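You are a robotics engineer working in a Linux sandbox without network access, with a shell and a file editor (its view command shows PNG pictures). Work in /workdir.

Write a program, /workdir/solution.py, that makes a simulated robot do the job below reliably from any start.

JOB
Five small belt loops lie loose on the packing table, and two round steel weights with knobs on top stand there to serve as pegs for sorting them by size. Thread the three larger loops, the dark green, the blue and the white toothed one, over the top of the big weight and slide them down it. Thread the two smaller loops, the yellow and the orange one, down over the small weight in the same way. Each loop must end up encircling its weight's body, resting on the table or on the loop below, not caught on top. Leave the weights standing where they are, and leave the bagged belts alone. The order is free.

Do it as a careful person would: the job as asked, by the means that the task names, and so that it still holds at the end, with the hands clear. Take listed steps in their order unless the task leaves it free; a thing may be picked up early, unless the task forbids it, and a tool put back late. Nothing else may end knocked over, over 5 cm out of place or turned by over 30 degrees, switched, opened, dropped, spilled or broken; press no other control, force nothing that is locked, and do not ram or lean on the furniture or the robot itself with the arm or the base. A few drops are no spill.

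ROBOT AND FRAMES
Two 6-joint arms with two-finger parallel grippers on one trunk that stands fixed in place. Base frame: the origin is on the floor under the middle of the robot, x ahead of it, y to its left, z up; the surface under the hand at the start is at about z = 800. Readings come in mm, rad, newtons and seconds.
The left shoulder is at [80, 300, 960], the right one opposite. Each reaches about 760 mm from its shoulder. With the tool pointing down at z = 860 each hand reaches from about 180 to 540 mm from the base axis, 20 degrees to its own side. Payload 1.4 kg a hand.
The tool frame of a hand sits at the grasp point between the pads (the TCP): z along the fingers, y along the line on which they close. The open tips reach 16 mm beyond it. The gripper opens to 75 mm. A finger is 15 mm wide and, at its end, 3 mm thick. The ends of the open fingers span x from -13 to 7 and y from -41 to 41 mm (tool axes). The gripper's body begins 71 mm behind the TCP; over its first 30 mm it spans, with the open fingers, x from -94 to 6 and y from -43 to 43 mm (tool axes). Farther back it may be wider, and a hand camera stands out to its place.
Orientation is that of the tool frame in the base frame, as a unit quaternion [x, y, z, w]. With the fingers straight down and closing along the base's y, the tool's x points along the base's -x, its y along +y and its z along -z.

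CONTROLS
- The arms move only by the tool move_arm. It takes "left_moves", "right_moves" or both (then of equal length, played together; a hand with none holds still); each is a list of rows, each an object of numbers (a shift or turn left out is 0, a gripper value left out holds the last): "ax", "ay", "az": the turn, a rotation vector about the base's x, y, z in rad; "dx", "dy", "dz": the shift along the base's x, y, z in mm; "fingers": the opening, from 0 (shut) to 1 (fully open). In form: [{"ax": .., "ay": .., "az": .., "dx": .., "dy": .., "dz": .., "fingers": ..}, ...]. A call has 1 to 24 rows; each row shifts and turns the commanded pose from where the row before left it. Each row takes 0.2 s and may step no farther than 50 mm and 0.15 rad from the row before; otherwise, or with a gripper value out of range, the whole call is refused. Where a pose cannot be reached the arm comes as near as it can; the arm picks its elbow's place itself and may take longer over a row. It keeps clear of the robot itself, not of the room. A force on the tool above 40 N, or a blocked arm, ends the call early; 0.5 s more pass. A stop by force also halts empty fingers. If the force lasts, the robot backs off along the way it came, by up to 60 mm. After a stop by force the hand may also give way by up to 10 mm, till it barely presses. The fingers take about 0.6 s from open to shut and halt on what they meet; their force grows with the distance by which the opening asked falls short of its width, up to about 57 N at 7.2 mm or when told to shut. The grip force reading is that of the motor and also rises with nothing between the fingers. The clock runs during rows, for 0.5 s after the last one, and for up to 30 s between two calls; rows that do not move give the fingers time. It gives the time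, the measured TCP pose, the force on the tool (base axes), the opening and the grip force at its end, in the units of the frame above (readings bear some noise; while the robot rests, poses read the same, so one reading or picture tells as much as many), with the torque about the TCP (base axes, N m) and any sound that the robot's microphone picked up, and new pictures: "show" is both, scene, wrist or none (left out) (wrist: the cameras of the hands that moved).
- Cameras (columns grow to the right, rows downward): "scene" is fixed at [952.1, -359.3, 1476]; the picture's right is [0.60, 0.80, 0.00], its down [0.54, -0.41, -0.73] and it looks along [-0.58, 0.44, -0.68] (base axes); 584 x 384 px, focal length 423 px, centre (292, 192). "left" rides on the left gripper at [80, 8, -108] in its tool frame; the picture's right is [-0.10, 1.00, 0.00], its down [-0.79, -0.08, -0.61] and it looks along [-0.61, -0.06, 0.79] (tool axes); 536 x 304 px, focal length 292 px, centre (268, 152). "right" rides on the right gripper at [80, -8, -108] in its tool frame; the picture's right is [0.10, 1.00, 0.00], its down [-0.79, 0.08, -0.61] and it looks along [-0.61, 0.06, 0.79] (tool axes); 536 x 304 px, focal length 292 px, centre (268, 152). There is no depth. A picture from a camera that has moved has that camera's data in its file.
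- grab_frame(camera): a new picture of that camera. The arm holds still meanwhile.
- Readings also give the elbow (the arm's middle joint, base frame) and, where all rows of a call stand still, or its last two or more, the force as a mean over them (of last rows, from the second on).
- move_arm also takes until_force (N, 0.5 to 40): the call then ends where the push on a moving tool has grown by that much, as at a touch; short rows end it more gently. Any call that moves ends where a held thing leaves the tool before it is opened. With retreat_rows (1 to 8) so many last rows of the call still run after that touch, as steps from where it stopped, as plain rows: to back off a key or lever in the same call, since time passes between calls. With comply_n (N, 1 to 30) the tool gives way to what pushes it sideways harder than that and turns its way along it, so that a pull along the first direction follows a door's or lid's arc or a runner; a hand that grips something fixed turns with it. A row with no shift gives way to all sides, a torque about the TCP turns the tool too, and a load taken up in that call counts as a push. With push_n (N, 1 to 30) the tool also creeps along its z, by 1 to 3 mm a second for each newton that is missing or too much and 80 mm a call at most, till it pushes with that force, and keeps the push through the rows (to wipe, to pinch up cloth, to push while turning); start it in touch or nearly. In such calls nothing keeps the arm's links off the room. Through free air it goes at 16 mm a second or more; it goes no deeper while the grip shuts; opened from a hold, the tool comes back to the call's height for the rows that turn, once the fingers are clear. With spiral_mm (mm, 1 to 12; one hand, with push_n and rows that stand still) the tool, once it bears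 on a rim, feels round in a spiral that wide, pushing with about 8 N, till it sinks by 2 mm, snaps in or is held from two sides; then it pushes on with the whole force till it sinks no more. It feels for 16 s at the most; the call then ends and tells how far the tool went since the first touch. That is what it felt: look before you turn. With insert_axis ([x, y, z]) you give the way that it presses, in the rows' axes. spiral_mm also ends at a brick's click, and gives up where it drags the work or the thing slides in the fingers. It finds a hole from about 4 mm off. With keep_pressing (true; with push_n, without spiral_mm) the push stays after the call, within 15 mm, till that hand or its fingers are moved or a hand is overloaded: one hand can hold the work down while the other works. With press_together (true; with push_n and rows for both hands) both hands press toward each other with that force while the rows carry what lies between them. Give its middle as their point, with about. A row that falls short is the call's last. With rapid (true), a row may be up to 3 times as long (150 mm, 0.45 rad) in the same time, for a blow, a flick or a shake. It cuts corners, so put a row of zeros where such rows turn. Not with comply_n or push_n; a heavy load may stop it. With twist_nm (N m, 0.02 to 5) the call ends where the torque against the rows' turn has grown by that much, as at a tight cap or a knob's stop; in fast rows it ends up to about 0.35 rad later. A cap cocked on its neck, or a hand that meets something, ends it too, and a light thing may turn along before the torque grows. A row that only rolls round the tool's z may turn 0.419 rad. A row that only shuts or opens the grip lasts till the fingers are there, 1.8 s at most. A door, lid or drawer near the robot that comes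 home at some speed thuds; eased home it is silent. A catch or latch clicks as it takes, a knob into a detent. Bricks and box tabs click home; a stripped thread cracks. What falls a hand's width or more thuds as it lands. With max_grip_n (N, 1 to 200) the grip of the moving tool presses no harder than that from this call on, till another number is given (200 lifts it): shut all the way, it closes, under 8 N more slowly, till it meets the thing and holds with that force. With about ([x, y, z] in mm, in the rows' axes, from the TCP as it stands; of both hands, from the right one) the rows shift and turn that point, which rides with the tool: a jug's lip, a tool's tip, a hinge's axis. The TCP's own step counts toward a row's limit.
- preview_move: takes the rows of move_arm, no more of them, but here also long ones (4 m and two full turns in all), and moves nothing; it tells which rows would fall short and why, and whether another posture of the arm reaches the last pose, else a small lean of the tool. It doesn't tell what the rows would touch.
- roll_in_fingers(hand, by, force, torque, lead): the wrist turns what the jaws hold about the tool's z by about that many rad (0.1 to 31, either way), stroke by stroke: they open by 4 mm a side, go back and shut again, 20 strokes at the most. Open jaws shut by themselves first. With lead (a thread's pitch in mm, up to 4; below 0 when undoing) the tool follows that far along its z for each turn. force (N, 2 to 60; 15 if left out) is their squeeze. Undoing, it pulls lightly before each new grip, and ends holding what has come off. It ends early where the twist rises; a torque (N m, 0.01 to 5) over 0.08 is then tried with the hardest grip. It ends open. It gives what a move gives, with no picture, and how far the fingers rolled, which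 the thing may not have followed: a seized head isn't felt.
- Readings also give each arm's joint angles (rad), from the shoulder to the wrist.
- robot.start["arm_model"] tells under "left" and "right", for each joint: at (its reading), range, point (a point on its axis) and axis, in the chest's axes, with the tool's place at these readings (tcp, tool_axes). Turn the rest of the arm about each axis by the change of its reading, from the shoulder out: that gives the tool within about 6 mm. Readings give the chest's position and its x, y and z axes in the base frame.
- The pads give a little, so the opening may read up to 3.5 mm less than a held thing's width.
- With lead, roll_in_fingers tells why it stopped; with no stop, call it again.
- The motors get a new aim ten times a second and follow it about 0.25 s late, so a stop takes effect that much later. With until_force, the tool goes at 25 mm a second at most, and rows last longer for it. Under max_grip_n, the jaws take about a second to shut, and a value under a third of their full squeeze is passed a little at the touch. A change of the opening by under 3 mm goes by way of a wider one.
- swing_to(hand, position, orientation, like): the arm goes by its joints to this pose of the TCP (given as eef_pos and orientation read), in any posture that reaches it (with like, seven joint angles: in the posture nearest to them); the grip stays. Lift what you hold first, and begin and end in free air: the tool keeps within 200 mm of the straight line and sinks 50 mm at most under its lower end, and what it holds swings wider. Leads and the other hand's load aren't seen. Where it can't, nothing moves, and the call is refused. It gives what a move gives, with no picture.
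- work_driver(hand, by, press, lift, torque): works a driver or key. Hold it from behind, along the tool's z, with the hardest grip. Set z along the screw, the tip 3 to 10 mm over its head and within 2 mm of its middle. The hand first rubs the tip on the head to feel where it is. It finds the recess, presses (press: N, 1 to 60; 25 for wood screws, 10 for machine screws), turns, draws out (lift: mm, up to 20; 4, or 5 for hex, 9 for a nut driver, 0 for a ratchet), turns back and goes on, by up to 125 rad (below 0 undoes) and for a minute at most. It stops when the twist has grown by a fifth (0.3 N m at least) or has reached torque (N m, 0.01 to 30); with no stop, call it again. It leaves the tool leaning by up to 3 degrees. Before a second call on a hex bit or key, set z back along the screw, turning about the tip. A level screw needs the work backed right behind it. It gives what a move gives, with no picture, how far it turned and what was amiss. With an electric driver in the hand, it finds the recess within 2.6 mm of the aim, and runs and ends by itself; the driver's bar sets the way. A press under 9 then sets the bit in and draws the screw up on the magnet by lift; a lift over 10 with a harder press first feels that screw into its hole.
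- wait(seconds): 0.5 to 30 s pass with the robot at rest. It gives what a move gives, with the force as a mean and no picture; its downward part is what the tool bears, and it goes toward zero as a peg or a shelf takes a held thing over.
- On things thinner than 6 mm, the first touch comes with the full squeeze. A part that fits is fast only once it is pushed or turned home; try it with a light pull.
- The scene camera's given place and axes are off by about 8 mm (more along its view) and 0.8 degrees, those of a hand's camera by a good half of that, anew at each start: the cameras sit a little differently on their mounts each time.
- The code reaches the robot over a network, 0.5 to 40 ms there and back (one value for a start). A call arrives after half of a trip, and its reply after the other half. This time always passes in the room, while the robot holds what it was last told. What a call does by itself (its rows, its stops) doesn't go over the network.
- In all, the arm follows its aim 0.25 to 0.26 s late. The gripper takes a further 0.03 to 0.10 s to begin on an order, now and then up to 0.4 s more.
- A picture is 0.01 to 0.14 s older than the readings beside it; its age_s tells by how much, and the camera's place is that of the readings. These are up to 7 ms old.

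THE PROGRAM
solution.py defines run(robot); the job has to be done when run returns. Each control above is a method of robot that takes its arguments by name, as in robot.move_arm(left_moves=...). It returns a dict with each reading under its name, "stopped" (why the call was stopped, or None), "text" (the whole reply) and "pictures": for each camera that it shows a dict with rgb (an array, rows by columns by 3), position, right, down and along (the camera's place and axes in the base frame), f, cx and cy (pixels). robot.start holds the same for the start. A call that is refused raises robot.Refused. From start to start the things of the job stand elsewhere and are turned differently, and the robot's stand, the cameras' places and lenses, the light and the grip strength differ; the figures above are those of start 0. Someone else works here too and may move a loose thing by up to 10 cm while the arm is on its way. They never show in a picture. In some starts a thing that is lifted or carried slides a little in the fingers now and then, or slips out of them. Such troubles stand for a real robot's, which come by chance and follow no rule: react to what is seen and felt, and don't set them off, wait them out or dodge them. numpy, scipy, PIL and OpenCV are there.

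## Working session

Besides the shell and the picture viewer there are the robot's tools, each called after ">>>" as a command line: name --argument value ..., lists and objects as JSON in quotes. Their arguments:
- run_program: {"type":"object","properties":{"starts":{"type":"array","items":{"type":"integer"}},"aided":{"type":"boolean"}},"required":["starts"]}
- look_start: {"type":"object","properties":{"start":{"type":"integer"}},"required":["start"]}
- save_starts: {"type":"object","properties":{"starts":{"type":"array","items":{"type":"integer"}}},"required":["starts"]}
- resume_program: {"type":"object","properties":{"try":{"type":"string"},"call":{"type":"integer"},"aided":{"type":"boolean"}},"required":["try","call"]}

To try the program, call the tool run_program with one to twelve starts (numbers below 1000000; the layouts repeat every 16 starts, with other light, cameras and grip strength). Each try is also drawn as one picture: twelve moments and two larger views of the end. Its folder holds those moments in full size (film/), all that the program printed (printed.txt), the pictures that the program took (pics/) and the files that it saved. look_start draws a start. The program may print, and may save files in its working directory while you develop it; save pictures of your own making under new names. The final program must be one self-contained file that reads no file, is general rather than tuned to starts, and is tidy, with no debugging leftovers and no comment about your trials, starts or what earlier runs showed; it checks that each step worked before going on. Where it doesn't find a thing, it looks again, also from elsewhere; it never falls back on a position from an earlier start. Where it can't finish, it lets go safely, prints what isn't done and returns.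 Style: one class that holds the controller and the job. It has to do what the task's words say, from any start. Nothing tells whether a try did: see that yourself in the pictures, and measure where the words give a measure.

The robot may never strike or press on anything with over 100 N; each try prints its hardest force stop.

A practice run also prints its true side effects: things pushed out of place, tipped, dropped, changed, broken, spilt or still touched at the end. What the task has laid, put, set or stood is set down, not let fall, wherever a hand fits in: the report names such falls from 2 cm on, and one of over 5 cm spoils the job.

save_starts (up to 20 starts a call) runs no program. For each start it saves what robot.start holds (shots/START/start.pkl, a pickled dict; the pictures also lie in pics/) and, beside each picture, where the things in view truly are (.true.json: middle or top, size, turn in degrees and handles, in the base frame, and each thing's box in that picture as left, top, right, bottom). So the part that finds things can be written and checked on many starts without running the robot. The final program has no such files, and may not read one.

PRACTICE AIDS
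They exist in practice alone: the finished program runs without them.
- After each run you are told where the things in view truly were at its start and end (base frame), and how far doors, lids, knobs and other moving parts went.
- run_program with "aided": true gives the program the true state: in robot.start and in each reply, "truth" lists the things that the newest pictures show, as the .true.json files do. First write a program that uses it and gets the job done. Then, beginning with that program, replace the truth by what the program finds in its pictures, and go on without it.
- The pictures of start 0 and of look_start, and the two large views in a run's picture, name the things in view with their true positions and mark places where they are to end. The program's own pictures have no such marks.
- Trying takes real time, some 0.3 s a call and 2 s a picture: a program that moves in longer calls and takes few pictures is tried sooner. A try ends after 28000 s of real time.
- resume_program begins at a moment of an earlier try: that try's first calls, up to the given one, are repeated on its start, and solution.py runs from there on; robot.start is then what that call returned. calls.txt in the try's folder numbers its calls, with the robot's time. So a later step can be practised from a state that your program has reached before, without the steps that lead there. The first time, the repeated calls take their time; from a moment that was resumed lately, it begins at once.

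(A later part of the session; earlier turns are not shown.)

```bash
cd /workdir && cat src/c_arm.py
```

```text
    # ---------------------------------------------------------------- arms

    def measured(self, hand):
        turn = Rotation.from_quat(self.reading[hand + "_orientation"]).as_rotvec()
        return rigid(self.reading[hand + "_eef_pos"], turn)

    def tool(self, hand):
        return displaced(self.measured(hand), self.fix[hand])

    def opening(self, hand):
        return self.reading[hand + "_opening"]

    def forward(self, hand, angles):
        """Tool poses and Jacobians for rows of joint angles."""
        model = self.start["arm_model"][hand]
        pose, lines = rigid(np.tile(self.start["chest position"], (len(angles), 1))), []
        for joint, angle in zip(JOINTS, angles.T):
            point, axis = np.array(model["point"][joint]), np.array(model["axis"][joint])
            pose = pose @ rigid(point, np.outer(angle - model["at"][joint], axis / norm(axis)))
            lines.append((pose[:, :3, 3], pose[:, :3, :3] @ axis))
            pose = pose @ rigid(-point)
        pose = pose @ rigid(model["tcp"], Rotation.from_matrix(model["tool_axes"]).inv().as_rotvec())
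        return pose, np.dstack([np.c_[np.cross(axis, pose[:, :3, 3] - point), axis] for point, axis in lines])

    def solve(self, hand, poses, margin=0.06):
        """Joint angles for a stack of poses as read, and by how much these are missed."""
        model = self.start["arm_model"][hand]
        low, high = (np.array(model["range"])[JOINTS] + (margin, -margin)).T
        low[2] += 0.35 + 2 * margin
        angles = np.tile(np.array(model["at"])[JOINTS], (len(poses), 1))
        for _ in range(40):
            reached, jacobian = self.forward(hand, angles)
            error, jacobian = offset(poses, reached) * SCALE, jacobian * SCALE[:, None]
            beyond = angles - np.clip(angles, low, high)
            wall = 1e6 * (beyond != 0)
            damping = (30 + 30 * norm(error, axis=1)[:, None] + wall)[:, None] * np.eye(6)
            pull = np.einsum("nij,ni->nj", jacobian, error) - wall * beyond
            step = np.linalg.solve(jacobian.swapaxes(1, 2) @ jacobian + damping, pull[..., None])[..., 0]
            angles += step / np.maximum(1, 3 * norm(step, axis=1))[:, None]
            if (np.abs(step) < 1e-5).all():
                break
        return angles, norm(offset(poses, self.forward(hand, angles)[0]) * SCALE, axis=1)

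    def bearing(self, hand, spot):
        """Direction from the arm's first joint to a spot."""
        base = np.add(self.start["arm_model"][hand]["point"][0], self.start["chest position"])
        return np.arctan2(spot[..., 1] - base[1], spot[..., 0] - base[0])

    def play(self, hand, rows, **options):
        """Send rows to one arm, and notice when they were cut short or the load is gone."""
        for first in range(0, len(rows), 24):
            self.reading = self.robot.move_arm(**{hand + "_moves": rows[first:first + 24]}, **options)
            if self.reading["stopped"]:
                self.command[hand] = self.measured(hand)
            if hand == self.holder:
                self.place[self.held] = self.tool(hand) @ self.grasp
                if self.opening(hand) < 0.4:
                    name, self.held, self.holder = self.held, None, None
                    self.forget(name)
                    raise Setback(f"the {name} loop is no longer in the fingers")
            if self.reading["stopped"]:
                raise Setback(self.reading["stopped"])

    def grip(self, hand, opening):
        self.play(hand, [{"fingers": min(1.0, opening / OPEN)}, {"dx": 0.0}])

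    def move(self, hand, goal, step=30.0, opening=None, touching=False):
        """Take the tool straight to a pose, leading each joint by its friction.

        Gives the shift that is still missing. Moves that touch nothing teach the leads.
        """
        start = self.measured(hand)
        change = offset(displaced(goal, -self.fix[hand]), start)
        count = int(max(norm(change[:3]), 350 * norm(change[3:])) / step) + 1
        path = self.solve(hand, displaced(start, np.outer(np.linspace(0, 1, count + 1), change)), 0.05)[0]
        path[0], commanded = self.solve(hand, np.array([start, self.command[hand]]), -0.1)[0]
        leads, ways = [np.clip(commanded - path[0], *self.lead[hand][::-1])], np.zeros(6)
        for turn in np.diff(path, axis=0):
            ways = np.where(np.abs(turn) > 5e-4 / count, np.sign(turn), ways)
            leads.append(np.select([ways > 0, ways < 0], self.lead[hand], leads[-1]))
        rows = []
        for aim in self.forward(hand, (path + leads)[1:])[0]:
            row = offset(aim, self.command[hand])
            parts = int(max(norm(row[:3]) / 48, norm(row[3:]) / 0.14)) + 1
            rows += [dict(zip(("dx", "dy", "dz", "ax", "ay", "az"), map(float, row / parts)))] * parts
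            self.command[hand] = aim
        if opening is not None:
            rows[0] = dict(rows[0], fingers=min(1.0, opening / OPEN))
        self.parked.discard(hand)
        self.doubt[hand] = np.hypot(self.doubt[hand], 0.02 * norm(change[:3]) + 5 * norm(change[3:]))
        self.play(hand, rows + [{"dx": 0.0}])
        if not touching:
            short = path[-1] - self.solve(hand, self.measured(hand)[None], -0.1)[0][0]
            taught = self.lead[hand] + 0.2 * short * np.array([ways > 0, ways < 0])
            self.lead[hand] = np.clip(taught, LEAD - 0.02, LEAD + 0.02)
        return goal[:3, 3] - self.tool(hand)[:3, 3]

    def settle(self, hand, goal, sideways, vertical):
        """Correct the tool's place until it is that near to a pose."""
        lead = self.lead[hand]
        for _ in range(6):
            missing = (goal - self.tool(hand))[:3, 3]
            if norm(missing[:2]) < sideways and abs(missing[2]) < vertical:
                return
            if max(missing[2], self.move(hand, goal, step=8.0)[2]) < -9:
                self.lead[hand] = lead    # a blocked move tells nothing about the friction
                raise Setback(f"something holds the {hand} hand up")

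    def raised(self, hand, pose):
        """The tool's pose, lifted where need be so that it and its load are at travel height."""
        points = self.hull(OPEN)
        if hand == self.holder:
            points = np.r_[points, apply(self.grasp, self.rim(self.held) - SLIDE * UP)]
        return rigid(UP * max(0.0, TRAVEL - apply(pose, points)[:, 2].min())) @ pose

    def rise(self, hand):
        pose = self.tool(hand)
        if self.raised(hand, pose)[2, 3] > pose[2, 3] + 6:
            self.move(hand, self.raised(hand, pose), step=12.0)

    def travel(self, hand, goal, opening=None):
        """Go over everything to a pose, or to the travel height above it."""
        for other in HANDS:
            if other != hand:
                self.park(other)
        self.rise(hand)
        if norm(self.move(hand, self.raised(hand, goal), opening=opening)) > 40:
            raise Setback(f"the {hand} hand did not get where it was sent")

    def park(self, hand):
        """Take a hand out of the other's way and out of the scene camera's view of the table."""
        if hand not in self.parked:
            side = HANDS[hand]
            self.rise(hand)
            self.move(hand, flat((300, 380 * side), 0.3 * side, 150) @ DOWN)
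            self.parked.add(hand)
```

```bash
cd /workdir && cat src/d_job.py src/z_tail.py
```

```text
    # ---------------------------------------------------------------- finding things

    def snapshot(self, hand):
        self.play(hand, [{"dx": 0.0}], show="wrist")
        return self.view(self.reading["pictures"][hand], hand)

    def scene(self):
        return self.view(self.robot.grab_frame(camera="scene")["pictures"]["scene"])

    def forget(self, name):
        del self.place[name]
        if name in self.threaded:
            self.threaded.remove(name)

    def follow(self, view, name, slack, least=0.42):
        """Find a resting thing near its known place, and correct the hand's pose by it.

        The hand takes as much of the difference as its doubt allows, the thing the rest.
        """
        hand, known = view["hand"], self.place[name]
        if name in LOOPS and self.blocked(view["tool"], known[:3, 3]) > 0.5:
            self.anchor(view)
        doubt = self.doubt[hand] * np.array([1, 1, 0.6, 0.004, 0.004, 0])
        loose = (slack, slack, 0, 0, 0, 0.012 * slack + 0.03 if name == "green" else 1e-3)
        seen, share = self.match(view, name, known, doubt + loose)
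        if name in WEIGHTS and norm(seen[:3, 3] - self.stand.get(name, np.inf)) > 42:
            least = min(WEIGHT_FIT, least + 0.08)
        if share < least or self.taken(name, seen[:3, 3]):
            return False
        if norm((seen - known)[:2, 3]) > 42:
            doubt[:2] = 0
        self.place[name] = displaced(seen, np.clip(offset(known, seen), -2.5 * doubt, 2.5 * doubt))
        if name in WEIGHTS:
            self.place[name] = flat(self.place[name][:3, 3])
            self.stand[name] = self.place[name][:3, 3]
        correction = self.place[name] @ inv(seen)
        view["pose"], view["tool"] = correction @ view["pose"], correction @ view["tool"]
        self.fix[hand] = offset(view["tool"], self.measured(hand))
        self.doubt[hand] = max(2.0, 0.4 * self.doubt[hand]) if name in WEIGHTS else 2.0
        if self.held:
            self.place[self.held] = view["tool"] @ self.grasp
        return True

    def anchor(self, view):
        """Correct the hand's pose by the weights that its camera sees."""
        for weight in WEIGHTS:
            if weight in self.place:
                self.follow(view, weight, slack=2, least=0.42 if weight in self.stand else WEIGHT_FIT)

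    def follow_held(self, view):
        """Measure how the held loop sits in the fingers."""
        name = self.held
        for shift, turn in ((5, 0.06), (10, 0.25)):
            spread = [shift] * 3 + [turn, turn, 1.5 * turn if name == "green" else 1e-3]
            seen, share = self.match(view, name, self.place[name], spread)
            if share > 0.45:
                self.place[name], self.grasp = seen, inv(view["tool"]) @ seen
                return
        raise Setback(f"the {name} loop is not seen in the fingers")

    def follow_others(self, view, name):
        """Bring the places of the loose things around one thing up to date."""
        for other, place in self.place.items():
            near = norm(place[:2, 3] - self.place[name][:2, 3]) < 170
            loose = other not in (name, self.held, *self.threaded)
            if near and loose and self.exposure(view, other, place) > 0.5:
                spread = (15, 15, 2, 0.01, 0.01, 0.1 if other == "green" else 1e-3)
                seen, share = self.match(view, other, place, spread)
                if share > 0.55 and not self.taken(other, seen[:3, 3]):
                    self.place[other] = rigid((seen - place)[:3, 3] * (1, 1, 0)) @ place

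    def guesses(self, view, name):
        """Groups of poses in which a thing may be, with their spread: level ones, then propped ones."""
        radius, oval = THINGS[name]["axes"][0], name == "green"
        yaws, turn = np.radians(np.arange(0, 180 if oval else 1, 30)), 0.3 if oval else 1e-3
        spots = ([self.stand[name]] if name in self.stand else []) + self.candidates(view, name)
        lift, lean = (8, 0.04) if view["hand"] else (4, 0.01)
        for spot in spots:
            yield flat(spot, yaws), (14, 14, lift, lean, lean, turn)
        if view["hand"] and name in LOOPS:
            ways = np.radians(np.arange(0, 360, 60))
            leans = np.r_[[0 * UP], 0.8 * np.c_[np.cos(ways), np.sin(ways), 0 * ways]]
            turns = rigid(turn=np.outer(yaws[::2], UP))[:, None]
            for spot in spots[:3]:
                ray = view["pose"][:3, 3] - spot
                poses = rigid(spot + 0.7 * radius * ray / ray[2], leans) @ turns
                yield poses.reshape(-1, 4, 4), (14, 14, 14, 0.2, 0.2, max(turn, 0.1))

    def possible(self, name, pose):
        """Whether a thing can be there: the spot is not ruled out, and a loop cuts into nothing solid."""
        if name in LOOPS:
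            wall = apply(pose, np.vstack([self.rim(name) + UP * z for z in (2, LOOPS[name]["height"])]))
            weights = [weight for weight in WEIGHTS if weight in self.place]
            if self.clearance(wall, weights) < -5 or wall[:, 2].min() < TABLE - 7:
                return False
        return not self.ruled_out(name, pose[:3, 3])

    def propped(self, name, pose):
        """Whether a loop seems to be off the table, and there is something that could hold it there."""
        if tilt(pose) < 0.17 and pose[2, 3] < TABLE + 10:
            return False
        beneath = apply(pose, self.rim(name)) * (1, 1, 0) + (TABLE + 3) * UP
        others = [other for other in self.place if other != name]
        return self.clearance(beneath, others) < 5 or not set(WEIGHTS) <= set(others)

    def discover(self, view, name):
        """Look for a thing all over the table and note its place; tells whether it was found."""
        if view["hand"] and name in LOOPS:
            self.anchor(view)
        best, share = None, 0.45 if name in LOOPS else WEIGHT_FIT
        for poses, spread in self.guesses(view, name):
            for pose, fit in (self.match(view, name, pose, spread) for pose in poses):
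                if name in WEIGHTS or not view["hand"] or not self.propped(name, pose):
                    pose = flat(pose[:3, 3], heading(pose))
                if fit > share and self.possible(name, pose) and self.exposure(view, name, pose) > 0.3:
                    best, share = pose, fit
            if share > 0.63:
                break
        if best is not None:
            self.place[name] = best
        return best is not None

    def blocked(self, tools, spot):
        """How much, from 0 to 1, a weight stands between a spot and the camera at these tool poses."""
        target = flat(spot, height=10)[:3, 3]
        sight = target + np.linspace(0, 1, 25)[:, None] * (apply(tools, EYE[None]) - target)
        weights = [weight for weight in WEIGHTS
                   if weight in self.place and norm((self.place[weight][:3, 3] - target)[:2]) > 40]
        return ramp(self.clearance(sight, weights), 25, -15)

    def vantage(self, hand, spot, lift=0.0):
        """The most upright pose from which the hand's camera has a clear view of a spot."""
        lean, twist = lattice(LEANS, (0, -0.3, 0.3, -0.6, 0.6)).T
        back = 30 + (80 + 1.4 * lift) * np.sin(lean) + 0.5 * lift
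        aside = (45 + 65 * np.sin(lean)) * (np.sign(self.grasp[1, 3]) if hand == self.holder else 0)
        over = flat(spot, self.bearing(hand, spot) + twist, TRAVEL - TABLE + lift)
        poses = over @ rigid(np.c_[-back, aside, 0 * back]) @ leaning(lean) @ rigid(-TIP)
        cost = self.solve(hand, displaced(poses, -self.fix[hand]), 0.1)[1] + 10 * lean
        cost += 15 * np.abs(twist) + 60 * self.blocked(poses, spot)
        if hand == self.holder:
            cost -= 60 * (poses @ self.grasp)[:, 2, 2] + 10 * lean
        return poses[cost.argmin()]

    def inspect(self, hand, name):
        """Take the hand's camera to a thing, and after it if it has been moved."""
        for lift, least in ((0, 0.55), (40, 0.5), (0, 0.42)):
            sought = self.place[name]
            self.travel(hand, self.vantage(hand, sought[:3, 3], lift), None if self.held else OPEN)
            view = self.snapshot(hand)
            if self.held:
                self.follow_held(view)
            if self.follow(view, name, 8, least):
                self.follow_others(view, name)
                return view
            if not self.discover(view, name):
                self.discover(self.scene(), name)
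            self.doubt[hand] = max(self.doubt[hand], 10.0)
        self.refuted[name].append(sought)
        if self.ruled_out(name, self.place[name][:3, 3]):
            self.forget(name)
        raise Setback(f"the {name} {'loop' if name in LOOPS else 'weight'} is not where it was")

    def survey(self, names):
        """Find those of the things whose place is unknown: in the scene, else with the hands."""
        spots = [(spot, 20) for spot in self.stand.values()]
        spots += [(np.array([x, y]), 90) for y in (100, -100, 300, -300) for x in (450, 640)]
        for spot, lift in [(None, 0)] + spots:
            if all(name in self.place for name in names):
                return
            if spot is None:
                for hand in HANDS:
                    self.park(hand)
                view = self.scene()
            else:
                hand = nearer(spot)
                self.travel(hand, self.vantage(hand, spot, lift), OPEN)
                view = self.snapshot(hand)
            for name in THINGS:
                if name not in self.place:
                    self.discover(view, name)
        if not all(name in self.place for name in names):
            self.refuted = {name: [] for name in THINGS}
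            raise Setback("not found: " + ", ".join(name for name in names if name not in self.place))

    # ---------------------------------------------------------------- planning

    def clearance(self, points, names):
        """Least distance from each set of points to these things."""
        return np.min([self.distance(name, apply(inv(self.place[name]), points)).min(axis=-1)
                       for name in names] + [np.full(points.shape[:-2], 100.0)], axis=0)

    def effort(self, hand, poses, spot, ignored, rise):
        """Cost of working on a spot at tool poses, and that much above them: reach, lean, room and view."""
        twist = np.abs((heading(poses) - self.bearing(hand, poses[..., :3, 3]) + np.pi) % (2 * np.pi) - np.pi)
        cost, fair = np.full(twist.shape, NEVER), twist < 1.45
        poses, higher = poses[fair], rigid(UP * rise) @ poses[fair]
        angles, miss = self.solve(hand, displaced(higher, -self.fix[hand]), 0.1)
        points = apply(poses, np.r_[self.hull(GAPE), self.hull(GAPE / 4, whole=False)])
        room = self.clearance(points, [name for name in self.place if name not in ignored])
        cost[fair] = (np.degrees(tilt(poses)) + 15 * twist[fair] ** 2 + 80 * self.blocked(higher, spot) ** 2
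                      + 30 * ramp(angles[:, 2], 1.05, 0.5) + 25 * miss + 0.7 * np.maximum(12 - room, 0) ** 2
                      + NEVER * ((miss > 4) | (room < -1) | (points[..., 2].min(axis=1) < TABLE - 4)))
        return cost

    @staticmethod
    def pinches(name):
        """Tool poses that pinch a loop's wall, in its frame, by lean, side and way round it."""
        loop, normal = LOOPS[name], np.radians(np.arange(0, 360, 10))
        a, b = np.subtract(loop["axes"], loop["wall"] / 2 + loop["sag"])
        wall = np.c_[a * a * np.cos(normal), b * b * np.sin(normal), 0 * normal]
        wall /= np.hypot(a * np.cos(normal), b * np.sin(normal))[:, None]
        tools = leaning(LEANS)
        tools[:, 0, 3] = -tools[:, 0, :3] @ PAD
        tools[:, 2, 3] = loop["height"] - DEPTH - tools[:, 2, :3] @ TIP
        sides = rigid(wall, np.multiply.outer([normal - np.pi / 2, normal + np.pi / 2], UP))
        return sides @ tools[:, None, None]

    def drop_effort(self, hand, name, spot, pinches):
        """Loop poses at a spot, or on its weight if that is None, and their cost with each pinch."""
        ignored, rise, height, yaws = [name], 20, 0, np.radians(np.arange(0, 360, 10))
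        if spot is None:
            weight = LOOPS[name]["weight"]
            ignored += [weight, *self.threaded]
            spot, height, rise = self.place[weight][:3, 3], 12, WEIGHTS[weight]["height"] - 4
        poses = flat(spot, yaws, height)
        return poses, self.effort(hand, poses @ pinches[..., None, :, :], spot, ignored, rise)

    def choose(self, name, spot=None):
        """The hand and pinch that best take a loop to a spot, or else onto its weight.

        Also gives the cost, less what the goal would cost with the best grip for it.
        """
        place, pinches, options, picks, drops = self.place[name], self.pinches(name), [], [], []
        # The oval loop has room for a finger beside the knob only near its ends.
        beside_knob = np.abs(np.degrees(np.arcsin(np.abs(pinches[..., 1, 1]).round(6))) - 30)
        unfit = 0.3 * beside_knob + NEVER * (beside_knob > 16) if name == "green" and spot is None else 0
        shunned = sum(40 * ramp(norm(offset(place @ pinches, pose) * SCALE, axis=-1), 40, 10)
                      for pose in self.missed)
        shunned += NEVER * (tilt(place @ pinches) > 1)    # the arm would come too near the table
        for hand in HANDS:
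            pick = self.effort(hand, place @ pinches, place[:3, 3], [name], 20) + shunned
            drop = self.drop_effort(hand, name, spot, pinches[:, :, 0])[1].min(axis=-1)
            total = pick + drop[..., None] + unfit + 20 * (self.parked == {hand})
            options.append((total.min(), hand, pinches.reshape(-1, 4, 4)[total.argmin()]))
            picks.append(pick.min())
            drops.append(drop.min())
        cost, hand, pinch = min(options, key=lambda option: option[0])
        if min(picks) >= NEVER or min(drops) >= NEVER:
            raise Setback(f"the {name} loop or its goal is out of reach")
        return hand, pinch, NEVER if cost >= NEVER else cost - 2 * max(min(drops), 25)

    def plan(self, name, aside):
        """Hand and pinch for a loop, and whether it first has to be set aside for a better grip."""
        if not aside:
            hand, pinch, excess = self.choose(name)
            if excess < (50 if name == "green" and not self.moves[name] else NEVER):
                return hand, pinch, False
        hand, pinch, excess = self.choose(name, self.free_spot(name))
        if excess >= NEVER or self.moves[name] > 4:
            raise Setback(f"there is no way to move the {name} loop")
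        return hand, pinch, True

    def free_spot(self, name):
        """A bare spot of the table, away from everything, on the loop's way to its weight."""
        spots = lattice(np.arange(400, 580, 15.0), np.arange(-280, 281, 15.0), [TABLE + 3])
        discs = spots[:, None] + np.concatenate([self.rim("blue") * size for size in (0.1, 0.6, 1.25)])
        view = self.scene()
        contrast = cv2.morphologyEx(view["image"].mean(axis=2), cv2.MORPH_GRADIENT, np.ones((7, 7)))
        empty = sample(self.bare(view) * ramp(contrast, 0.16, 0.08), self.project(view, discs))
        cost = 400 * ramp(empty.mean(axis=1), 0.97, 0.6)
        lost = [(weight, place) for weight in WEIGHTS if weight not in self.place
                for place in self.refuted[weight]]
        for other, place in [*self.place.items(), *lost]:
            if other != name:
                gap = norm(spots[:, :2] - place[:2, 3], axis=1) - LOOPS[name]["axes"][0]
                gap -= THINGS[other]["axes"][0] + 30 * (other in WEIGHTS)
                cost += 0.5 * np.maximum(30 - gap, 0) ** 2
        middle = np.mean([self.place[each][1, 3] for each in (name, LOOPS[name]["weight"])
                          if each in self.place])
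        return spots[(cost + 0.3 * norm(spots[:, :2] - (450, middle), axis=1)).argmin()]

    def rest_height(self, name):
        """Height at which a loop comes to rest on its weight."""
        weight = LOOPS[name]["weight"]
        if not self.passes(name):
            return WEIGHTS[weight]["shoulder"]
        return sum(LOOPS[other]["height"] for other in self.threaded
                   if other != name and LOOPS[other]["weight"] == weight and self.passes(other))

    @staticmethod
    def passes(name):
        """Whether the loop's hole is wide enough for its weight's body."""
        loop = LOOPS[name]
        return loop["axes"][1] - loop["wall"] > WEIGHTS[loop["weight"]]["axes"][0]

    def descent(self, hand):
        """Stages for the held loop from over the knob down to the release.

        Each is a pose in the weight's frame and the room there is to either side. Lower
        down, the loop shifts toward the fingers to leave the inner one room.
        """
        name, weight, pinch = self.held, LOOPS[self.held]["weight"], inv(self.grasp)
        poses, cost = self.drop_effort(hand, name, None, pinch)
        if cost.min() >= NEVER:
            self.attempts = 0
            raise Setback(f"the {weight} weight is out of reach with this grip")
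        turn = rigid(turn=heading(poses[cost.argmin()]) * UP)
        fingers = apply(turn @ pinch, self.hull(2.0, whole=False))
        hole = apply(turn, self.rim(name, LOOPS[name]["wall"] + LOOPS[name]["sag"]))
        shifts = lattice(np.arange(-8, 8.1, 0.5), np.arange(-8, 8.1, 0.5), [0])
        widest = WEIGHTS[weight]["axes"][0] if self.passes(name) else WEIGHTS[weight]["knob"]
        wall_room = norm((hole + shifts[:, None])[..., :2], axis=2).min(axis=1) - widest
        shifts, wall_room = shifts[wall_room > 0.5], wall_room[wall_room > 0.5]
        walls = apply(self.place[weight], apply(turn, self.rim(name)) + shifts[:, None])
        foreign = [other for other in self.place if LOOPS.get(other, {}).get("weight", other) != weight]

        def best(height, above=0.0):
            finger_room = self.distance(weight, fingers + (shifts + height * UP)[:, None]).min(axis=1)
            room = np.min([wall_room, finger_room, self.clearance(walls + height * UP, foreign)], axis=0)
            index = (room - 0.02 * norm(shifts, axis=1)).argmax()
            return rigid(shifts[index] + (height + above) * UP) @ turn, room[index]

        top, shoulder, low = WEIGHTS[weight]["height"], WEIGHTS[weight]["shoulder"], self.rest_height(name)
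        if not self.passes(name):
            return [best(low, above) for above in (top + 8 - low, 8, 0)]
        heights = np.arange(low + 3, min(low + 12, shoulder - 8) + 0.1)
        release = next((height for height in heights if best(height)[1] >= 2), heights[-1])
        return [best(top + 8), best(shoulder - 4, above=9), best(release)]

    def encircles(self, name):
        """Whether a loop lies round its weight, as low as it can go."""
        weight = LOOPS[name]["weight"]
        pose = inv(self.place[weight]) @ self.place[name]
        axis = apply(inv(pose), pose[None, 2, 3] * UP[None])[0]
        heights = apply(pose, self.rim(name))[:, 2] - WEIGHTS[weight]["shoulder"]
        low = heights.max() < -3 if self.passes(name) else np.abs(heights).max() < 9
        return low and norm(axis[:2] / LOOPS[name]["axes"]) < 1

    def obstacles(self, name):
        """The other loops that lie where this one has to go down."""
        if not self.passes(name):
            return []
        weight = self.place[LOOPS[name]["weight"]]
        return [other for other in LOOPS if other != name and other in self.place
                and not (other in self.threaded and self.passes(other))
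                and norm((apply(self.place[other], self.rim(other)) - weight[:3, 3])[:, :2], axis=1).min()
                < LOOPS[name]["axes"][0] + 14]

    # ---------------------------------------------------------------- the job

    def pick(self, hand, name, pinch):
        """Pinch a loop's wall and lift it."""
        hover = rigid(UP * (DEPTH + 14)) @ pinch
        self.missed.append(self.place[name] @ pinch)
        self.travel(hand, self.place[name] @ hover, GAPE)
        for _ in range(3):
            self.move(hand, self.place[name] @ hover, step=12.0)
            if not self.follow(self.snapshot(hand), name, slack=3):
                raise Setback(f"the {name} loop is not under the hand")
            if norm((self.place[name] @ hover - self.tool(hand))[:2, 3]) < 12:
                break
        self.settle(hand, self.place[name] @ hover, 3.0, 7.0)
        goal = self.place[name] @ pinch
        height = apply(goal, TIP[None])[0, 2] - TABLE
        if self.place[name][2, 3] < TABLE + 4:
            missing = self.move(hand, rigid(-UP * (height + 7)) @ goal, step=5.0, touching=True)
            if missing[2] < -16:
                raise Setback(f"the fingers came down on something at the {name} loop")
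            goal[2, 3] = self.tool(hand)[2, 3] + height
        self.move(hand, goal, step=6.0, touching=True)
        if height > 2:
            self.settle(hand, goal, 4.0, 2.0)
        self.grip(hand, 0.0)
        if not 0.4 <= self.opening(hand) < 12:
            self.grip(hand, GAPE)
            raise Setback(f"the fingers did not close on the wall of the {name} loop")
        self.missed.pop()
        self.held, self.holder, self.grasp = name, hand, inv(pinch)
        if name in self.threaded:
            self.threaded.remove(name)
        self.rise(hand)
        self.follow_held(self.snapshot(hand))

    def let_go(self, hand, height):
        """Leave the held loop to rest at that height; if it clings to a finger, brush it off."""
        name, self.held, self.holder = self.held, None, None
        self.place[name] = flat(self.place[name][:3, 3], heading(self.place[name]), height)
        above = rigid(UP * (DEPTH + 4)) @ self.tool(hand)
        self.grip(hand, self.opening(hand) + EASE)
        for sway in (0, 6, -6, 9, -9):
            self.move(hand, rigid(sway * self.place[name][:3, 1]) @ above, step=4.0, touching=True)
            carried = self.tool(hand) @ self.grasp
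            seen, share = self.match(self.snapshot(hand), name, carried, (3, 3, 3, 0.05, 0.05, 0.05))
            if share < 0.45 or seen[2, 3] < carried[2, 3] - 5:
                break
        self.rise(hand)

    def set_aside(self, spot):
        """Set the held loop down on the table, turned so that its ends are easy to pinch."""
        hand, name = self.holder, self.held
        poses, cost = self.drop_effort(hand, name, spot, inv(self.grasp))
        if name == "green":
            cost += 80 * np.cos(heading(poses) - self.bearing(hand, spot)) ** 2
        goal = poses[cost.argmin()]
        self.travel(hand, goal @ inv(self.grasp))
        self.move(hand, rigid(UP * 15) @ goal @ inv(self.grasp), step=12.0)
        self.move(hand, rigid(UP * -7) @ goal @ inv(self.grasp), step=6.0, touching=True)
        self.moves[name] += 1
        self.let_go(hand, 0.0)

    def lower(self, hand, stages):
        """Lower the held loop stage by stage, looking at each; tells whether it got down."""
        name, weight = self.held, LOOPS[self.held]["weight"]

        def goal(stage, sink=0.0):
            return rigid(-sink * UP) @ self.place[weight] @ stage @ inv(self.grasp)

        for index, (stage, room) in enumerate(stages):
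            last = index == len(stages) - 1
            resting = last and not self.passes(name)
            missing = self.move(hand, goal(stage, 4 * resting), 6.0 if index else 10.0, touching=last)
            if index == 1 and missing[2] < -7:
                return False
            for _ in range(4):
                view = self.snapshot(hand)
                self.follow_held(view)
                if not self.follow(view, weight, slack=0.5 if index else 2):
                    raise Setback(f"the {weight} weight is not under the loop")
                if last:
                    fall = self.place[name][2, 3] - TABLE - self.rest_height(name)
                    return self.encircles(name) and (fall < 18 or not self.attempts)
                error = norm((goal(stage) - self.tool(hand))[:2, 3])
                self.settle(hand, goal(stage), max(1.3, 0.35 * room), 5.0)
                if error < max(3, 0.8 * room):
                    break

    def thread(self):
        """Lower the held loop over its weight, let go and look at the result."""
        hand, name, weight = self.holder, self.held, LOOPS[self.held]["weight"]
        self.inspect(hand, weight)
        if self.obstacles(name):
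            self.attempts = 0
            raise Setback(f"another loop lies against the {weight} weight")
        stages = self.descent(hand)
        self.travel(hand, self.place[weight] @ stages[0][0] @ inv(self.grasp))
        if not self.lower(hand, stages):
            raise Setback(f"the {name} loop caught on the {weight} weight")
        if self.passes(name):
            outward = rigid((0, -np.sign(self.grasp[1, 3]) * 0.6 * EASE, 0))    # room for the inner finger
            self.move(hand, self.tool(hand) @ outward, touching=True)
        self.let_go(hand, self.rest_height(name))
        self.threaded.append(name)
        self.verify(hand, name)

    def verify(self, hand, name):
        """Look whether a loop that was put on its weight lies round it, and those below still do."""
        weight = LOOPS[name]["weight"]
        view = self.inspect(hand, weight)
        spread = (4, 4, 4, 0.08, 0.08, 0.1 if name == "green" else 1e-3)
        self.place[name], share = self.match(view, name, self.place[name], spread)
        unseen = share < 0.35 or self.taken(name, self.place[name][:3, 3])
        astray = [other for other in self.threaded if LOOPS[other]["weight"] == weight
                  and (other == name and unseen or not self.encircles(other))]
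        for other in astray:
            self.forget(other)
        if astray:
            raise Setback(f"not round the {weight} weight: " + ", ".join(astray))

    def fetch(self, name):
        """Pick up a loop, or first one that lies in its way."""
        weight = LOOPS[name]["weight"]
        self.survey([name, weight])
        if self.setbacks[name] and weight not in self.stand:
            self.inspect(nearer(self.place[weight][:3, 3]), weight)
        obstacles, aside = self.obstacles(name), False
        if obstacles:
            name = obstacles[0]
            aside = not (self.passes(name) and LOOPS[name]["weight"] in self.place) or self.obstacles(name)
        goal = self.place.get(LOOPS[name]["weight"], self.place[name])
        self.inspect(nearer((2 * self.place[name] + goal)[:3, 3]), name)
        if not aside and self.encircles(name):
            self.threaded.append(name)
            return
        hand, pinch, aside = self.plan(name, aside)
        if hand in self.parked:
            self.inspect(hand, name)
        self.attempts = 0 if aside else 3
        self.pick(hand, name, pinch)

    def advance(self, name):
        """Do the next thing that brings a loop nearer to its weight."""
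        if not self.held:
            self.fetch(name)
        elif self.attempts and LOOPS[name]["weight"] in self.place:
            self.attempts -= 1
            self.thread()
        else:
            self.set_aside(self.free_spot(name))

    def report(self):
        for name, loop in LOOPS.items():
            if name not in self.threaded:
                print(f"Not done: the {name} loop is not on the {loop['weight']} weight.")
            elif self.passes(name):
                print(f"Done: the {name} loop lies round the body of the {loop['weight']} weight.")
            else:
                print(f"Not done in full: the {name} loop lies round the neck of the {loop['weight']} "
                      "weight, on its shoulder. Its hole is narrower than the body.")

    def attempt(self, step, argument):
        """Take a step, and tell whether it went without a setback."""
        try:
            step(argument)
        except (Setback, self.robot.Refused) as setback:
            print(f"Setback: {setback}.")
            return False
        return True

    def run(self):
        for hand, picture in self.start["pictures"].items():
            if hand in HANDS:
                self.view(picture, hand)
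        for _ in range(STEPS):
            waiting = [name for name in LOOPS if name not in self.threaded and self.setbacks[name] < PATIENCE]
            if not (self.held or waiting):
                break
            name = self.held or waiting[0]
            self.setbacks[name] += not self.attempt(self.advance, name)
        self.attempts = 0
        for _ in range(3):
            if self.held:
                self.attempt(self.advance, self.held)
        for hand in 2 * list(HANDS):
            self.attempt(self.park, hand)
        self.report()


def run(robot):
    LoopSorter(robot).run()
```

>>> run_program --starts '[500,501,502,503,504,505,506,507,508,509,510,511]' --aided false

```text
start 500: the program ran to its end; ended at 255 s after 161 calls; force stops 0; side effects: none; picture: runs/053_start500/film.png
truly, at the start (base frame, mm): 60 mm flat belt middle [391.0, 122.0, 806.0], turned -33.0 degrees; check weight middle [575.0, 204.0, 819.0], turned -29.0 degrees; 54 mm flat belt middle [449.0, 365.0, 804.0], turned -152.0 degrees; 90 mm timing belt middle [422.0, 14.0, 808.0], turned -71.0 degrees; check weight middle [553.0, 99.0, 833.0], turned 131.0 degrees; 90 mm flat belt middle [418.0, -128.0, 808.0], turned -91.0 degrees; green belt middle [624.0, -116.0, 806.0], turned -7.0 degrees; packing list middle [790.0, 330.0, 800.0], its own corners [[736.0, 213.0, 800.0], [918.0, 318.0, 801.0], [844.0, 447.0, 800.0], [662.0, 342.0, 800.0]], 100% lying open; bag of belts middle [751.0, -512.0, 890.0], turned 93.0 degrees
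truly, at the end (base frame, mm): 60 mm flat belt middle [575.0, 202.0, 814.0], turned 0.0 degrees; check weight middle [575.0, 197.0, 819.0], turned -29.0 degrees; 54 mm flat belt middle [576.0, 197.0, 804.0], turned -176.0 degrees; 90 mm timing belt middle [549.0, 104.0, 824.0], turned -58.0 degrees; check weight middle [553.0, 99.0, 833.0], turned 131.0 degrees; 90 mm flat belt middle [550.0, 106.0, 808.0], turned -58.0 degrees; green belt middle [553.0, 101.0, 850.0], turned -9.0 degrees
Done: the blue loop lies round the body of the big weight.
Done: the white loop lies round the body of the big weight.
Done: the orange loop lies round the body of the small weight.
Done: the yellow loop lies round the body of the small weight.
Not done in full: the green loop lies round the neck of the big weight, on its shoulder. Its hole is narrower than the body.

start 501: the program ran to its end; ended at 258 s after 168 calls; force stops 0; side effects: none; picture: runs/053_start501/film.png
truly, at the start (base frame, mm): 60 mm flat belt middle [463.0, 91.0, 806.0], turned 177.0 degrees; check weight middle [564.0, 226.0, 819.0], turned -21.0 degrees; 54 mm flat belt middle [498.0, 348.0, 804.0], turned -107.0 degrees; 90 mm timing belt middle [446.0, -28.0, 808.0], turned 41.0 degrees; check weight middle [567.0, 16.0, 833.0], turned -90.0 degrees; 90 mm flat belt middle [470.0, -159.0, 808.0], turned 30.0 degrees; green belt middle [630.0, -181.0, 806.0], turned -83.0 degrees
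truly, at the end (base frame, mm): 60 mm flat belt middle [563.0, 227.0, 814.0], turned 180.0 degrees; check weight middle [565.0, 221.0, 819.0], turned -22.0 degrees; 54 mm flat belt middle [567.0, 224.0, 804.0], turned -112.0 degrees; 90 mm timing belt middle [568.0, 11.0, 824.0], turned 28.0 degrees; check weight middle [567.0, 16.0, 833.0], turned -90.0 degrees; 90 mm flat belt middle [560.0, 18.0, 808.0], turned 48.0 degrees; green belt middle [566.0, 20.0, 850.0], turned -70.0 degrees
Setback: the green loop caught on the big weight.
Done: the blue loop lies round the body of the big weight.
Done: the white loop lies round the body of the big weight.
Done: the orange loop lies round the body of the small weight.
Done: the yellow loop lies round the body of the small weight.
Not done in full: the green loop lies round the neck of the big weight, on its shoulder. Its hole is narrower than the body.

start 502: the program ran to its end; ended at 263 s after 173 calls; force stops 0; side effects: none; picture: runs/053_start502/film.png
truly, at the start (base frame, mm): 60 mm flat belt middle [447.0, 7.0, 806.0], turned -78.0 degrees; check weight middle [631.0, 130.0, 819.0], turned 3.0 degrees; 54 mm flat belt middle [465.0, 171.0, 804.0], turned 45.0 degrees; 90 mm timing belt middle [466.0, -126.0, 808.0], turned 8.0 degrees; check weight middle [609.0, -88.0, 833.0], turned 73.0 degrees; 90 mm flat belt middle [425.0, -241.0, 808.0], turned 71.0 degrees; green belt middle [617.0, -242.0, 806.0], turned 80.0 degrees
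truly, at the end (base frame, mm): 60 mm flat belt middle [633.0, 133.0, 814.0], turned -68.0 degrees; check weight middle [630.0, 128.0, 819.0], turned 1.0 degrees; 54 mm flat belt middle [628.0, 125.0, 804.0], turned 45.0 degrees; 90 mm timing belt middle [604.0, -85.0, 824.0], turned 10.0 degrees; check weight middle [609.0, -88.0, 833.0], turned 73.0 degrees; 90 mm flat belt middle [601.0, -85.0, 808.0], turned 104.0 degrees; green belt middle [609.0, -84.0, 850.0], turned 98.0 degrees
Setback: the green loop caught on the big weight.
Done: the blue loop lies round the body of the big weight.
Done: the white loop lies round the body of the big weight.
Done: the orange loop lies round the body of the small weight.
Done: the yellow loop lies round the body of the small weight.
Not done in full: the green loop lies round the neck of the big weight, on its shoulder. Its hole is narrower than the body.

start 503: the program ran to its end; ended at 281 s after 169 calls; force stops 0; side effects: none; picture: runs/053_start503/film.png
truly, at the start (base frame, mm): 60 mm flat belt middle [383.0, 90.0, 806.0], turned -113.0 degrees; check weight middle [466.0, 110.0, 819.0], turned 90.0 degrees; 54 mm flat belt middle [377.0, 322.0, 804.0], turned -71.0 degrees; 90 mm timing belt middle [412.0, -68.0, 808.0], turned 127.0 degrees; check weight middle [545.0, -40.0, 833.0], turned 98.0 degrees; 90 mm flat belt middle [432.0, -205.0, 808.0], turned 87.0 degrees; green belt middle [658.0, -166.0, 806.0], turned -148.0 degrees; packing list middle [740.0, 280.0, 800.0], its own corners [[686.0, 163.0, 800.0], [868.0, 268.0, 801.0], [794.0, 397.0, 800.0], [612.0, 292.0, 800.0]], 100% lying open; bag of belts middle [701.0, -562.0, 890.0], turned 93.0 degrees; roll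 of clear tape middle [640.0, 660.0, 830.0], turned 90.0 degrees
truly, at the end (base frame, mm): 60 mm flat belt middle [463.0, 112.0, 806.0], turned -56.0 degrees; check weight middle [466.0, 107.0, 819.0], turned 90.0 degrees; 54 mm flat belt middle [465.0, 110.0, 816.0], turned -48.0 degrees; 90 mm timing belt middle [542.0, -46.0, 824.0], turned 72.0 degrees; check weight middle [545.0, -40.0, 833.0], turned 98.0 degrees; 90 mm flat belt middle [538.0, -38.0, 808.0], turned 112.0 degrees; green belt middle [545.0, -42.0, 850.0], turned -98.0 degrees
Setback: stopped in row 2 (right hand): the held thing left the tool; the commanded pose is now the measured one.
Done: the blue loop lies round the body of the big weight.
Done: the white loop lies round the body of the big weight.
Done: the orange loop lies round the body of the small weight.
Done: the yellow loop lies round the body of the small weight.
Not done in full: the green loop lies round the neck of the big weight, on its shoulder. Its hole is narrower than the body.

start 504: the program ran to its end; ended at 268 s after 159 calls; force stops 0; side effects: none; picture: runs/053_start504/film.png
truly, at the start (base frame, mm): 60 mm flat belt middle [355.0, 78.0, 806.0], turned -78.0 degrees; check weight middle [449.0, 201.0, 819.0], turned 158.0 degrees; 54 mm flat belt middle [350.0, 309.0, 804.0], turned 123.0 degrees; 90 mm timing belt middle [326.0, -44.0, 808.0], turned 122.0 degrees; check weight middle [466.0, -48.0, 833.0], turned -63.0 degrees; 90 mm flat belt middle [400.0, -160.0, 808.0], turned 90.0 degrees; green belt middle [541.0, -226.0, 806.0], turned 143.0 degrees; packing list middle [740.0, 330.0, 800.0], its own corners [[686.0, 213.0, 800.0], [868.0, 318.0, 801.0],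 [794.0, 447.0, 800.0], [612.0, 342.0, 800.0]], 100% lying open; bag of belts middle [701.0, -512.0, 890.0], turned 93.0 degrees
truly, at the end (base frame, mm): 60 mm flat belt middle [448.0, 199.0, 814.0], turned -72.0 degrees; check weight middle [450.0, 205.0, 819.0], turned 160.0 degrees; 54 mm flat belt middle [450.0, 201.0, 804.0], turned 103.0 degrees; 90 mm timing belt middle [460.0, -47.0, 824.0], turned 157.0 degrees; check weight middle [466.0, -48.0, 833.0], turned -63.0 degrees; 90 mm flat belt middle [459.0, -50.0, 808.0], turned 157.0 degrees; green belt middle [464.0, -50.0, 850.0], turned -174.0 degrees; bag of belts middle [701.0, -512.0, 890.0], turned 93.0 degrees
Done: the blue loop lies round the body of the big weight.
Done: the white loop lies round the body of the big weight.
Done: the orange loop lies round the body of the small weight.
Done: the yellow loop lies round the body of the small weight.
Not done in full: the green loop lies round the neck of the big weight, on its shoulder. Its hole is narrower than the body.

start 505: the program ran to its end; ended at 528 s after 331 calls; force stops 0; side effects: none; picture: runs/053_start505/film.png
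truly, at the start (base frame, mm): 60 mm flat belt middle [581.0, 111.0, 806.0], turned -148.0 degrees; check weight middle [605.0, 237.0, 819.0], turned -44.0 degrees; 54 mm flat belt middle [469.0, 342.0, 804.0], turned -47.0 degrees; 90 mm timing belt middle [499.0, 4.0, 808.0], turned 164.0 degrees; check weight middle [606.0, -30.0, 833.0], turned 74.0 degrees; 90 mm flat belt middle [459.0, -124.0, 808.0], turned 170.0 degrees; green belt middle [698.0, -137.0, 806.0], turned -115.0 degrees
truly, at the end (base frame, mm): 60 mm flat belt middle [604.0, 236.0, 814.0], turned -136.0 degrees; check weight middle [606.0, 231.0, 819.0], turned -43.0 degrees; 54 mm flat belt middle [606.0, 233.0, 804.0], turned -53.0 degrees; 90 mm timing belt middle [600.0, -27.0, 824.0], turned 159.0 degrees; check weight middle [606.0, -30.0, 833.0], turned 74.0 degrees; 90 mm flat belt middle [598.0, -29.0, 808.0], turned 159.0 degrees; green belt middle [607.0, -25.0, 850.0], turned -89.0 degrees
Setback: the green loop caught on the big weight.
Setback: the green loop caught on the big weight.
Setback: the green loop caught on the big weight.
Setback: the green loop caught on the big weight.
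Setback: the green loop caught on the big weight.
Setback: the green loop caught on the big weight.
Setback: the green loop caught on the big weight.
Setback: the green loop caught on the big weight.
Setback: the green loop caught on the big weight.
Done: the blue loop lies round the body of the big weight.
Done: the white loop lies round the body of the big weight.
Done: the orange loop lies round the body of the small weight.
Done: the yellow loop lies round the body of the small weight.
Not done in full: the green loop lies round the neck of the big weight, on its shoulder. Its hole is narrower than the body.

start 506: the program ran to its end; ended at 330 s after 209 calls; force stops 0; side effects: none; picture: runs/053_start506/film.png
truly, at the start (base frame, mm): 60 mm flat belt middle [483.0, 44.0, 806.0], turned 32.0 degrees; check weight middle [590.0, 176.0, 819.0], turned -81.0 degrees; 54 mm flat belt middle [417.0, 225.0, 804.0], turned -140.0 degrees; 90 mm timing belt middle [490.0, -70.0, 808.0], turned -83.0 degrees; check weight middle [581.0, -89.0, 833.0], turned 178.0 degrees; 90 mm flat belt middle [501.0, -193.0, 808.0], turned -29.0 degrees; green belt middle [670.0, -154.0, 806.0], turned -6.0 degrees; packing list middle [790.0, 280.0, 800.0], its own corners [[736.0, 163.0, 800.0], [918.0, 268.0, 801.0], [844.0, 397.0, 800.0], [662.0, 292.0, 800.0]], 100% lying open
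truly, at the end (base frame, mm): 60 mm flat belt middle [588.0, 174.0, 814.0], turned 58.0 degrees; check weight middle [589.0, 169.0, 819.0], turned -82.0 degrees; 54 mm flat belt middle [590.0, 173.0, 804.0], turned -131.0 degrees; 90 mm timing belt middle [577.0, -88.0, 808.0], turned -78.0 degrees; check weight middle [581.0, -89.0, 833.0], turned 178.0 degrees; 90 mm flat belt middle [573.0, -88.0, 824.0], turned -18.0 degrees; green belt middle [583.0, -89.0, 850.0], turned -32.0 degrees
Setback: the white loop is not under the hand.
Setback: the white loop caught on the big weight.
Setback: the white loop caught on the big weight.
Setback: the green loop caught on the big weight.
Done: the blue loop lies round the body of the big weight.
Done: the white loop lies round the body of the big weight.
Done: the orange loop lies round the body of the small weight.
Done: the yellow loop lies round the body of the small weight.
Not done in full: the green loop lies round the neck of the big weight, on its shoulder. Its hole is narrower than the body.

start 507: the program ran to its end; ended at 239 s after 151 calls; force stops 0; side effects: none; picture: runs/053_start507/film.png
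truly, at the start (base frame, mm): 60 mm flat belt middle [334.0, 149.0, 806.0], turned -54.0 degrees; check weight middle [470.0, 253.0, 819.0], turned 36.0 degrees; 54 mm flat belt middle [390.0, 338.0, 804.0], turned -66.0 degrees; 90 mm timing belt middle [343.0, -37.0, 808.0], turned -168.0 degrees; check weight middle [467.0, 68.0, 833.0], turned -40.0 degrees; 90 mm flat belt middle [384.0, -155.0, 808.0], turned 118.0 degrees; green belt middle [614.0, -95.0, 806.0], turned -160.0 degrees; packing list middle [740.0, 330.0, 800.0], its own corners [[686.0, 213.0, 800.0], [868.0, 318.0, 801.0], [794.0, 447.0, 800.0], [612.0, 342.0, 800.0]], 100% lying open; bag of belts middle [701.0, -512.0, 890.0], turned 93.0 degrees
truly, at the end (base frame, mm): 60 mm flat belt middle [468.0, 255.0, 814.0], turned -38.0 degrees; check weight middle [470.0, 260.0, 819.0], turned 37.0 degrees; 54 mm flat belt middle [469.0, 258.0, 804.0], turned -72.0 degrees; 90 mm timing belt middle [466.0, 62.0, 824.0], turned -160.0 degrees; check weight middle [467.0, 68.0, 833.0], turned -40.0 degrees; 90 mm flat belt middle [466.0, 61.0, 808.0], turned 122.0 degrees; green belt middle [466.0, 67.0, 850.0], turned 170.0 degrees
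Done: the blue loop lies round the body of the big weight.
Done: the white loop lies round the body of the big weight.
Done: the orange loop lies round the body of the small weight.
Done: the yellow loop lies round the body of the small weight.
Not done in full: the green loop lies round the neck of the big weight, on its shoulder. Its hole is narrower than the body.

start 508: the program ran to its end; ended at 265 s after 166 calls; force stops 0; side effects: none; picture: runs/053_start508/film.png
truly, at the start (base frame, mm): 60 mm flat belt middle [406.0, 80.0, 806.0], turned -41.0 degrees; check weight middle [532.0, 142.0, 819.0], turned 9.0 degrees; 54 mm flat belt middle [471.0, 231.0, 804.0], turned 46.0 degrees; 90 mm timing belt middle [379.0, -34.0, 808.0], turned -73.0 degrees; check weight middle [527.0, 33.0, 833.0], turned 150.0 degrees; 90 mm flat belt middle [459.0, -182.0, 808.0], turned 23.0 degrees; green belt middle [602.0, -149.0, 806.0], turned 97.0 degrees; packing list middle [740.0, 280.0, 800.0], its own corners [[686.0, 163.0, 800.0], [868.0, 268.0, 801.0], [794.0, 397.0, 800.0], [612.0, 292.0, 800.0]], 100% lying open; bag of belts middle [701.0, -562.0, 890.0], turned 93.0 degrees
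truly, at the end (base frame, mm): 60 mm flat belt middle [531.0, 140.0, 814.0], turned -38.0 degrees; check weight middle [534.0, 145.0, 819.0], turned 11.0 degrees; 54 mm flat belt middle [532.0, 143.0, 804.0], turned 22.0 degrees; 90 mm timing belt middle [529.0, 27.0, 824.0], turned -103.0 degrees; check weight middle [527.0, 33.0, 833.0], turned 151.0 degrees; 90 mm flat belt middle [526.0, 29.0, 808.0], turned 17.0 degrees; green belt middle [525.0, 33.0, 850.0], turned 116.0 degrees
Setback: the green loop caught on the big weight.
Done: the blue loop lies round the body of the big weight.
Done: the white loop lies round the body of the big weight.
Done: the orange loop lies round the body of the small weight.
Done: the yellow loop lies round the body of the small weight.
Not done in full: the green loop lies round the neck of the big weight, on its shoulder. Its hole is narrower than the body.

start 509: the program ran to its end; ended at 250 s after 157 calls; force stops 0; side effects: none; picture: runs/053_start509/film.png
truly, at the start (base frame, mm): 60 mm flat belt middle [486.0, 117.0, 806.0], turned 104.0 degrees; check weight middle [572.0, 146.0, 819.0], turned 63.0 degrees; 54 mm flat belt middle [391.0, 205.0, 804.0], turned 33.0 degrees; 90 mm timing belt middle [431.0, -48.0, 808.0], turned 160.0 degrees; check weight middle [549.0, 15.0, 833.0], turned -64.0 degrees; 90 mm flat belt middle [450.0, -160.0, 808.0], turned 90.0 degrees; green belt middle [624.0, -162.0, 806.0], turned 27.0 degrees; bag of belts middle [751.0, -512.0, 890.0], turned 93.0 degrees
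truly, at the end (base frame, mm): 60 mm flat belt middle [569.0, 145.0, 814.0], turned 103.0 degrees; check weight middle [574.0, 149.0, 819.0], turned 63.0 degrees; 54 mm flat belt middle [574.0, 146.0, 804.0], turned 32.0 degrees; 90 mm timing belt middle [551.0, 10.0, 824.0], turned 154.0 degrees; check weight middle [549.0, 16.0, 833.0], turned -64.0 degrees; 90 mm flat belt middle [548.0, 8.0, 808.0], turned 83.0 degrees; green belt middle [550.0, 17.0, 850.0], turned 84.0 degrees
Done: the blue loop lies round the body of the big weight.
Done: the white loop lies round the body of the big weight.
Done: the orange loop lies round the body of the small weight.
Done: the yellow loop lies round the body of the small weight.
Not done in full: the green loop lies round the neck of the big weight, on its shoulder. Its hole is narrower than the body.

start 510: the program ran to its end; ended at 258 s after 167 calls; force stops 0; side effects: none; picture: runs/053_start510/film.png
truly, at the start (base frame, mm): 60 mm flat belt middle [489.0, 103.0, 806.0], turned 173.0 degrees; check weight middle [580.0, 147.0, 819.0], turned -154.0 degrees; 54 mm flat belt middle [405.0, 198.0, 804.0], turned -142.0 degrees; 90 mm timing belt middle [475.0, -24.0, 808.0], turned -29.0 degrees; check weight middle [597.0, 7.0, 833.0], turned 95.0 degrees; 90 mm flat belt middle [397.0, -179.0, 808.0], turned -74.0 degrees; green belt middle [620.0, -173.0, 806.0], turned 68.0 degrees; packing list middle [790.0, 280.0, 800.0], its own corners [[736.0, 163.0, 800.0], [918.0, 268.0, 801.0], [844.0, 397.0, 800.0], [662.0, 292.0, 800.0]], 100% lying open
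truly, at the end (base frame, mm): 60 mm flat belt middle [580.0, 151.0, 814.0], turned -178.0 degrees; check weight middle [580.0, 144.0, 819.0], turned -153.0 degrees; 54 mm flat belt middle [582.0, 147.0, 804.0], turned -118.0 degrees; 90 mm timing belt middle [591.0, 10.0, 824.0], turned -20.0 degrees; check weight middle [597.0, 7.0, 833.0], turned 95.0 degrees; 90 mm flat belt middle [590.0, 8.0, 808.0], turned -70.0 degrees; green belt middle [597.0, 6.0, 850.0], turned 70.0 degrees
Done: the blue loop lies round the body of the big weight.
Done: the white loop lies round the body of the big weight.
Done: the orange loop lies round the body of the small weight.
Done: the yellow loop lies round the body of the small weight.
Not done in full: the green loop lies round the neck of the big weight, on its shoulder. Its hole is narrower than the body.

start 511: the program ran to its end; ended at 332 s after 213 calls; force stops 0; side effects: none; picture: runs/053_start511/film.png
truly, at the start (base frame, mm): 60 mm flat belt middle [388.0, 111.0, 806.0], turned -130.0 degrees; check weight middle [490.0, 223.0, 819.0], turned 2.0 degrees; 54 mm flat belt middle [415.0, 240.0, 804.0], turned 99.0 degrees; 90 mm timing belt middle [444.0, 7.0, 808.0], turned -166.0 degrees; check weight middle [574.0, 38.0, 833.0], turned 135.0 degrees; 90 mm flat belt middle [439.0, -139.0, 808.0], turned 169.0 degrees; green belt middle [702.0, -144.0, 806.0], turned 62.0 degrees; packing list middle [790.0, 330.0, 800.0], its own corners [[736.0, 213.0, 800.0], [918.0, 318.0, 801.0], [844.0, 447.0, 800.0], [662.0, 342.0, 800.0]], 100% lying open; bag of belts middle [751.0, -512.0, 890.0], turned 93.0 degrees
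truly, at the end (base frame, mm): 60 mm flat belt middle [489.0, 226.0, 814.0], turned -112.0 degrees; check weight middle [489.0, 219.0, 819.0], turned 3.0 degrees; 54 mm flat belt middle [488.0, 222.0, 804.0], turned 106.0 degrees; 90 mm timing belt middle [568.0, 36.0, 824.0], turned -161.0 degrees; check weight middle [574.0, 38.0, 833.0], turned 135.0 degrees; 90 mm flat belt middle [573.0, 31.0, 808.0], turned -179.0 degrees; green belt middle [574.0, 37.0, 850.0], turned 101.0 degrees
Setback: the green loop caught on the big weight.
Setback: the green loop caught on the big weight.
Setback: the green loop caught on the big weight.
Done: the blue loop lies round the body of the big weight.
Done: the white loop lies round the body of the big weight.
Done: the orange loop lies round the body of the small weight.
Done: the yellow loop lies round the body of the small weight.
Not done in full: the green loop lies round the neck of the big weight, on its shoulder. Its hole is narrower than the body.
```

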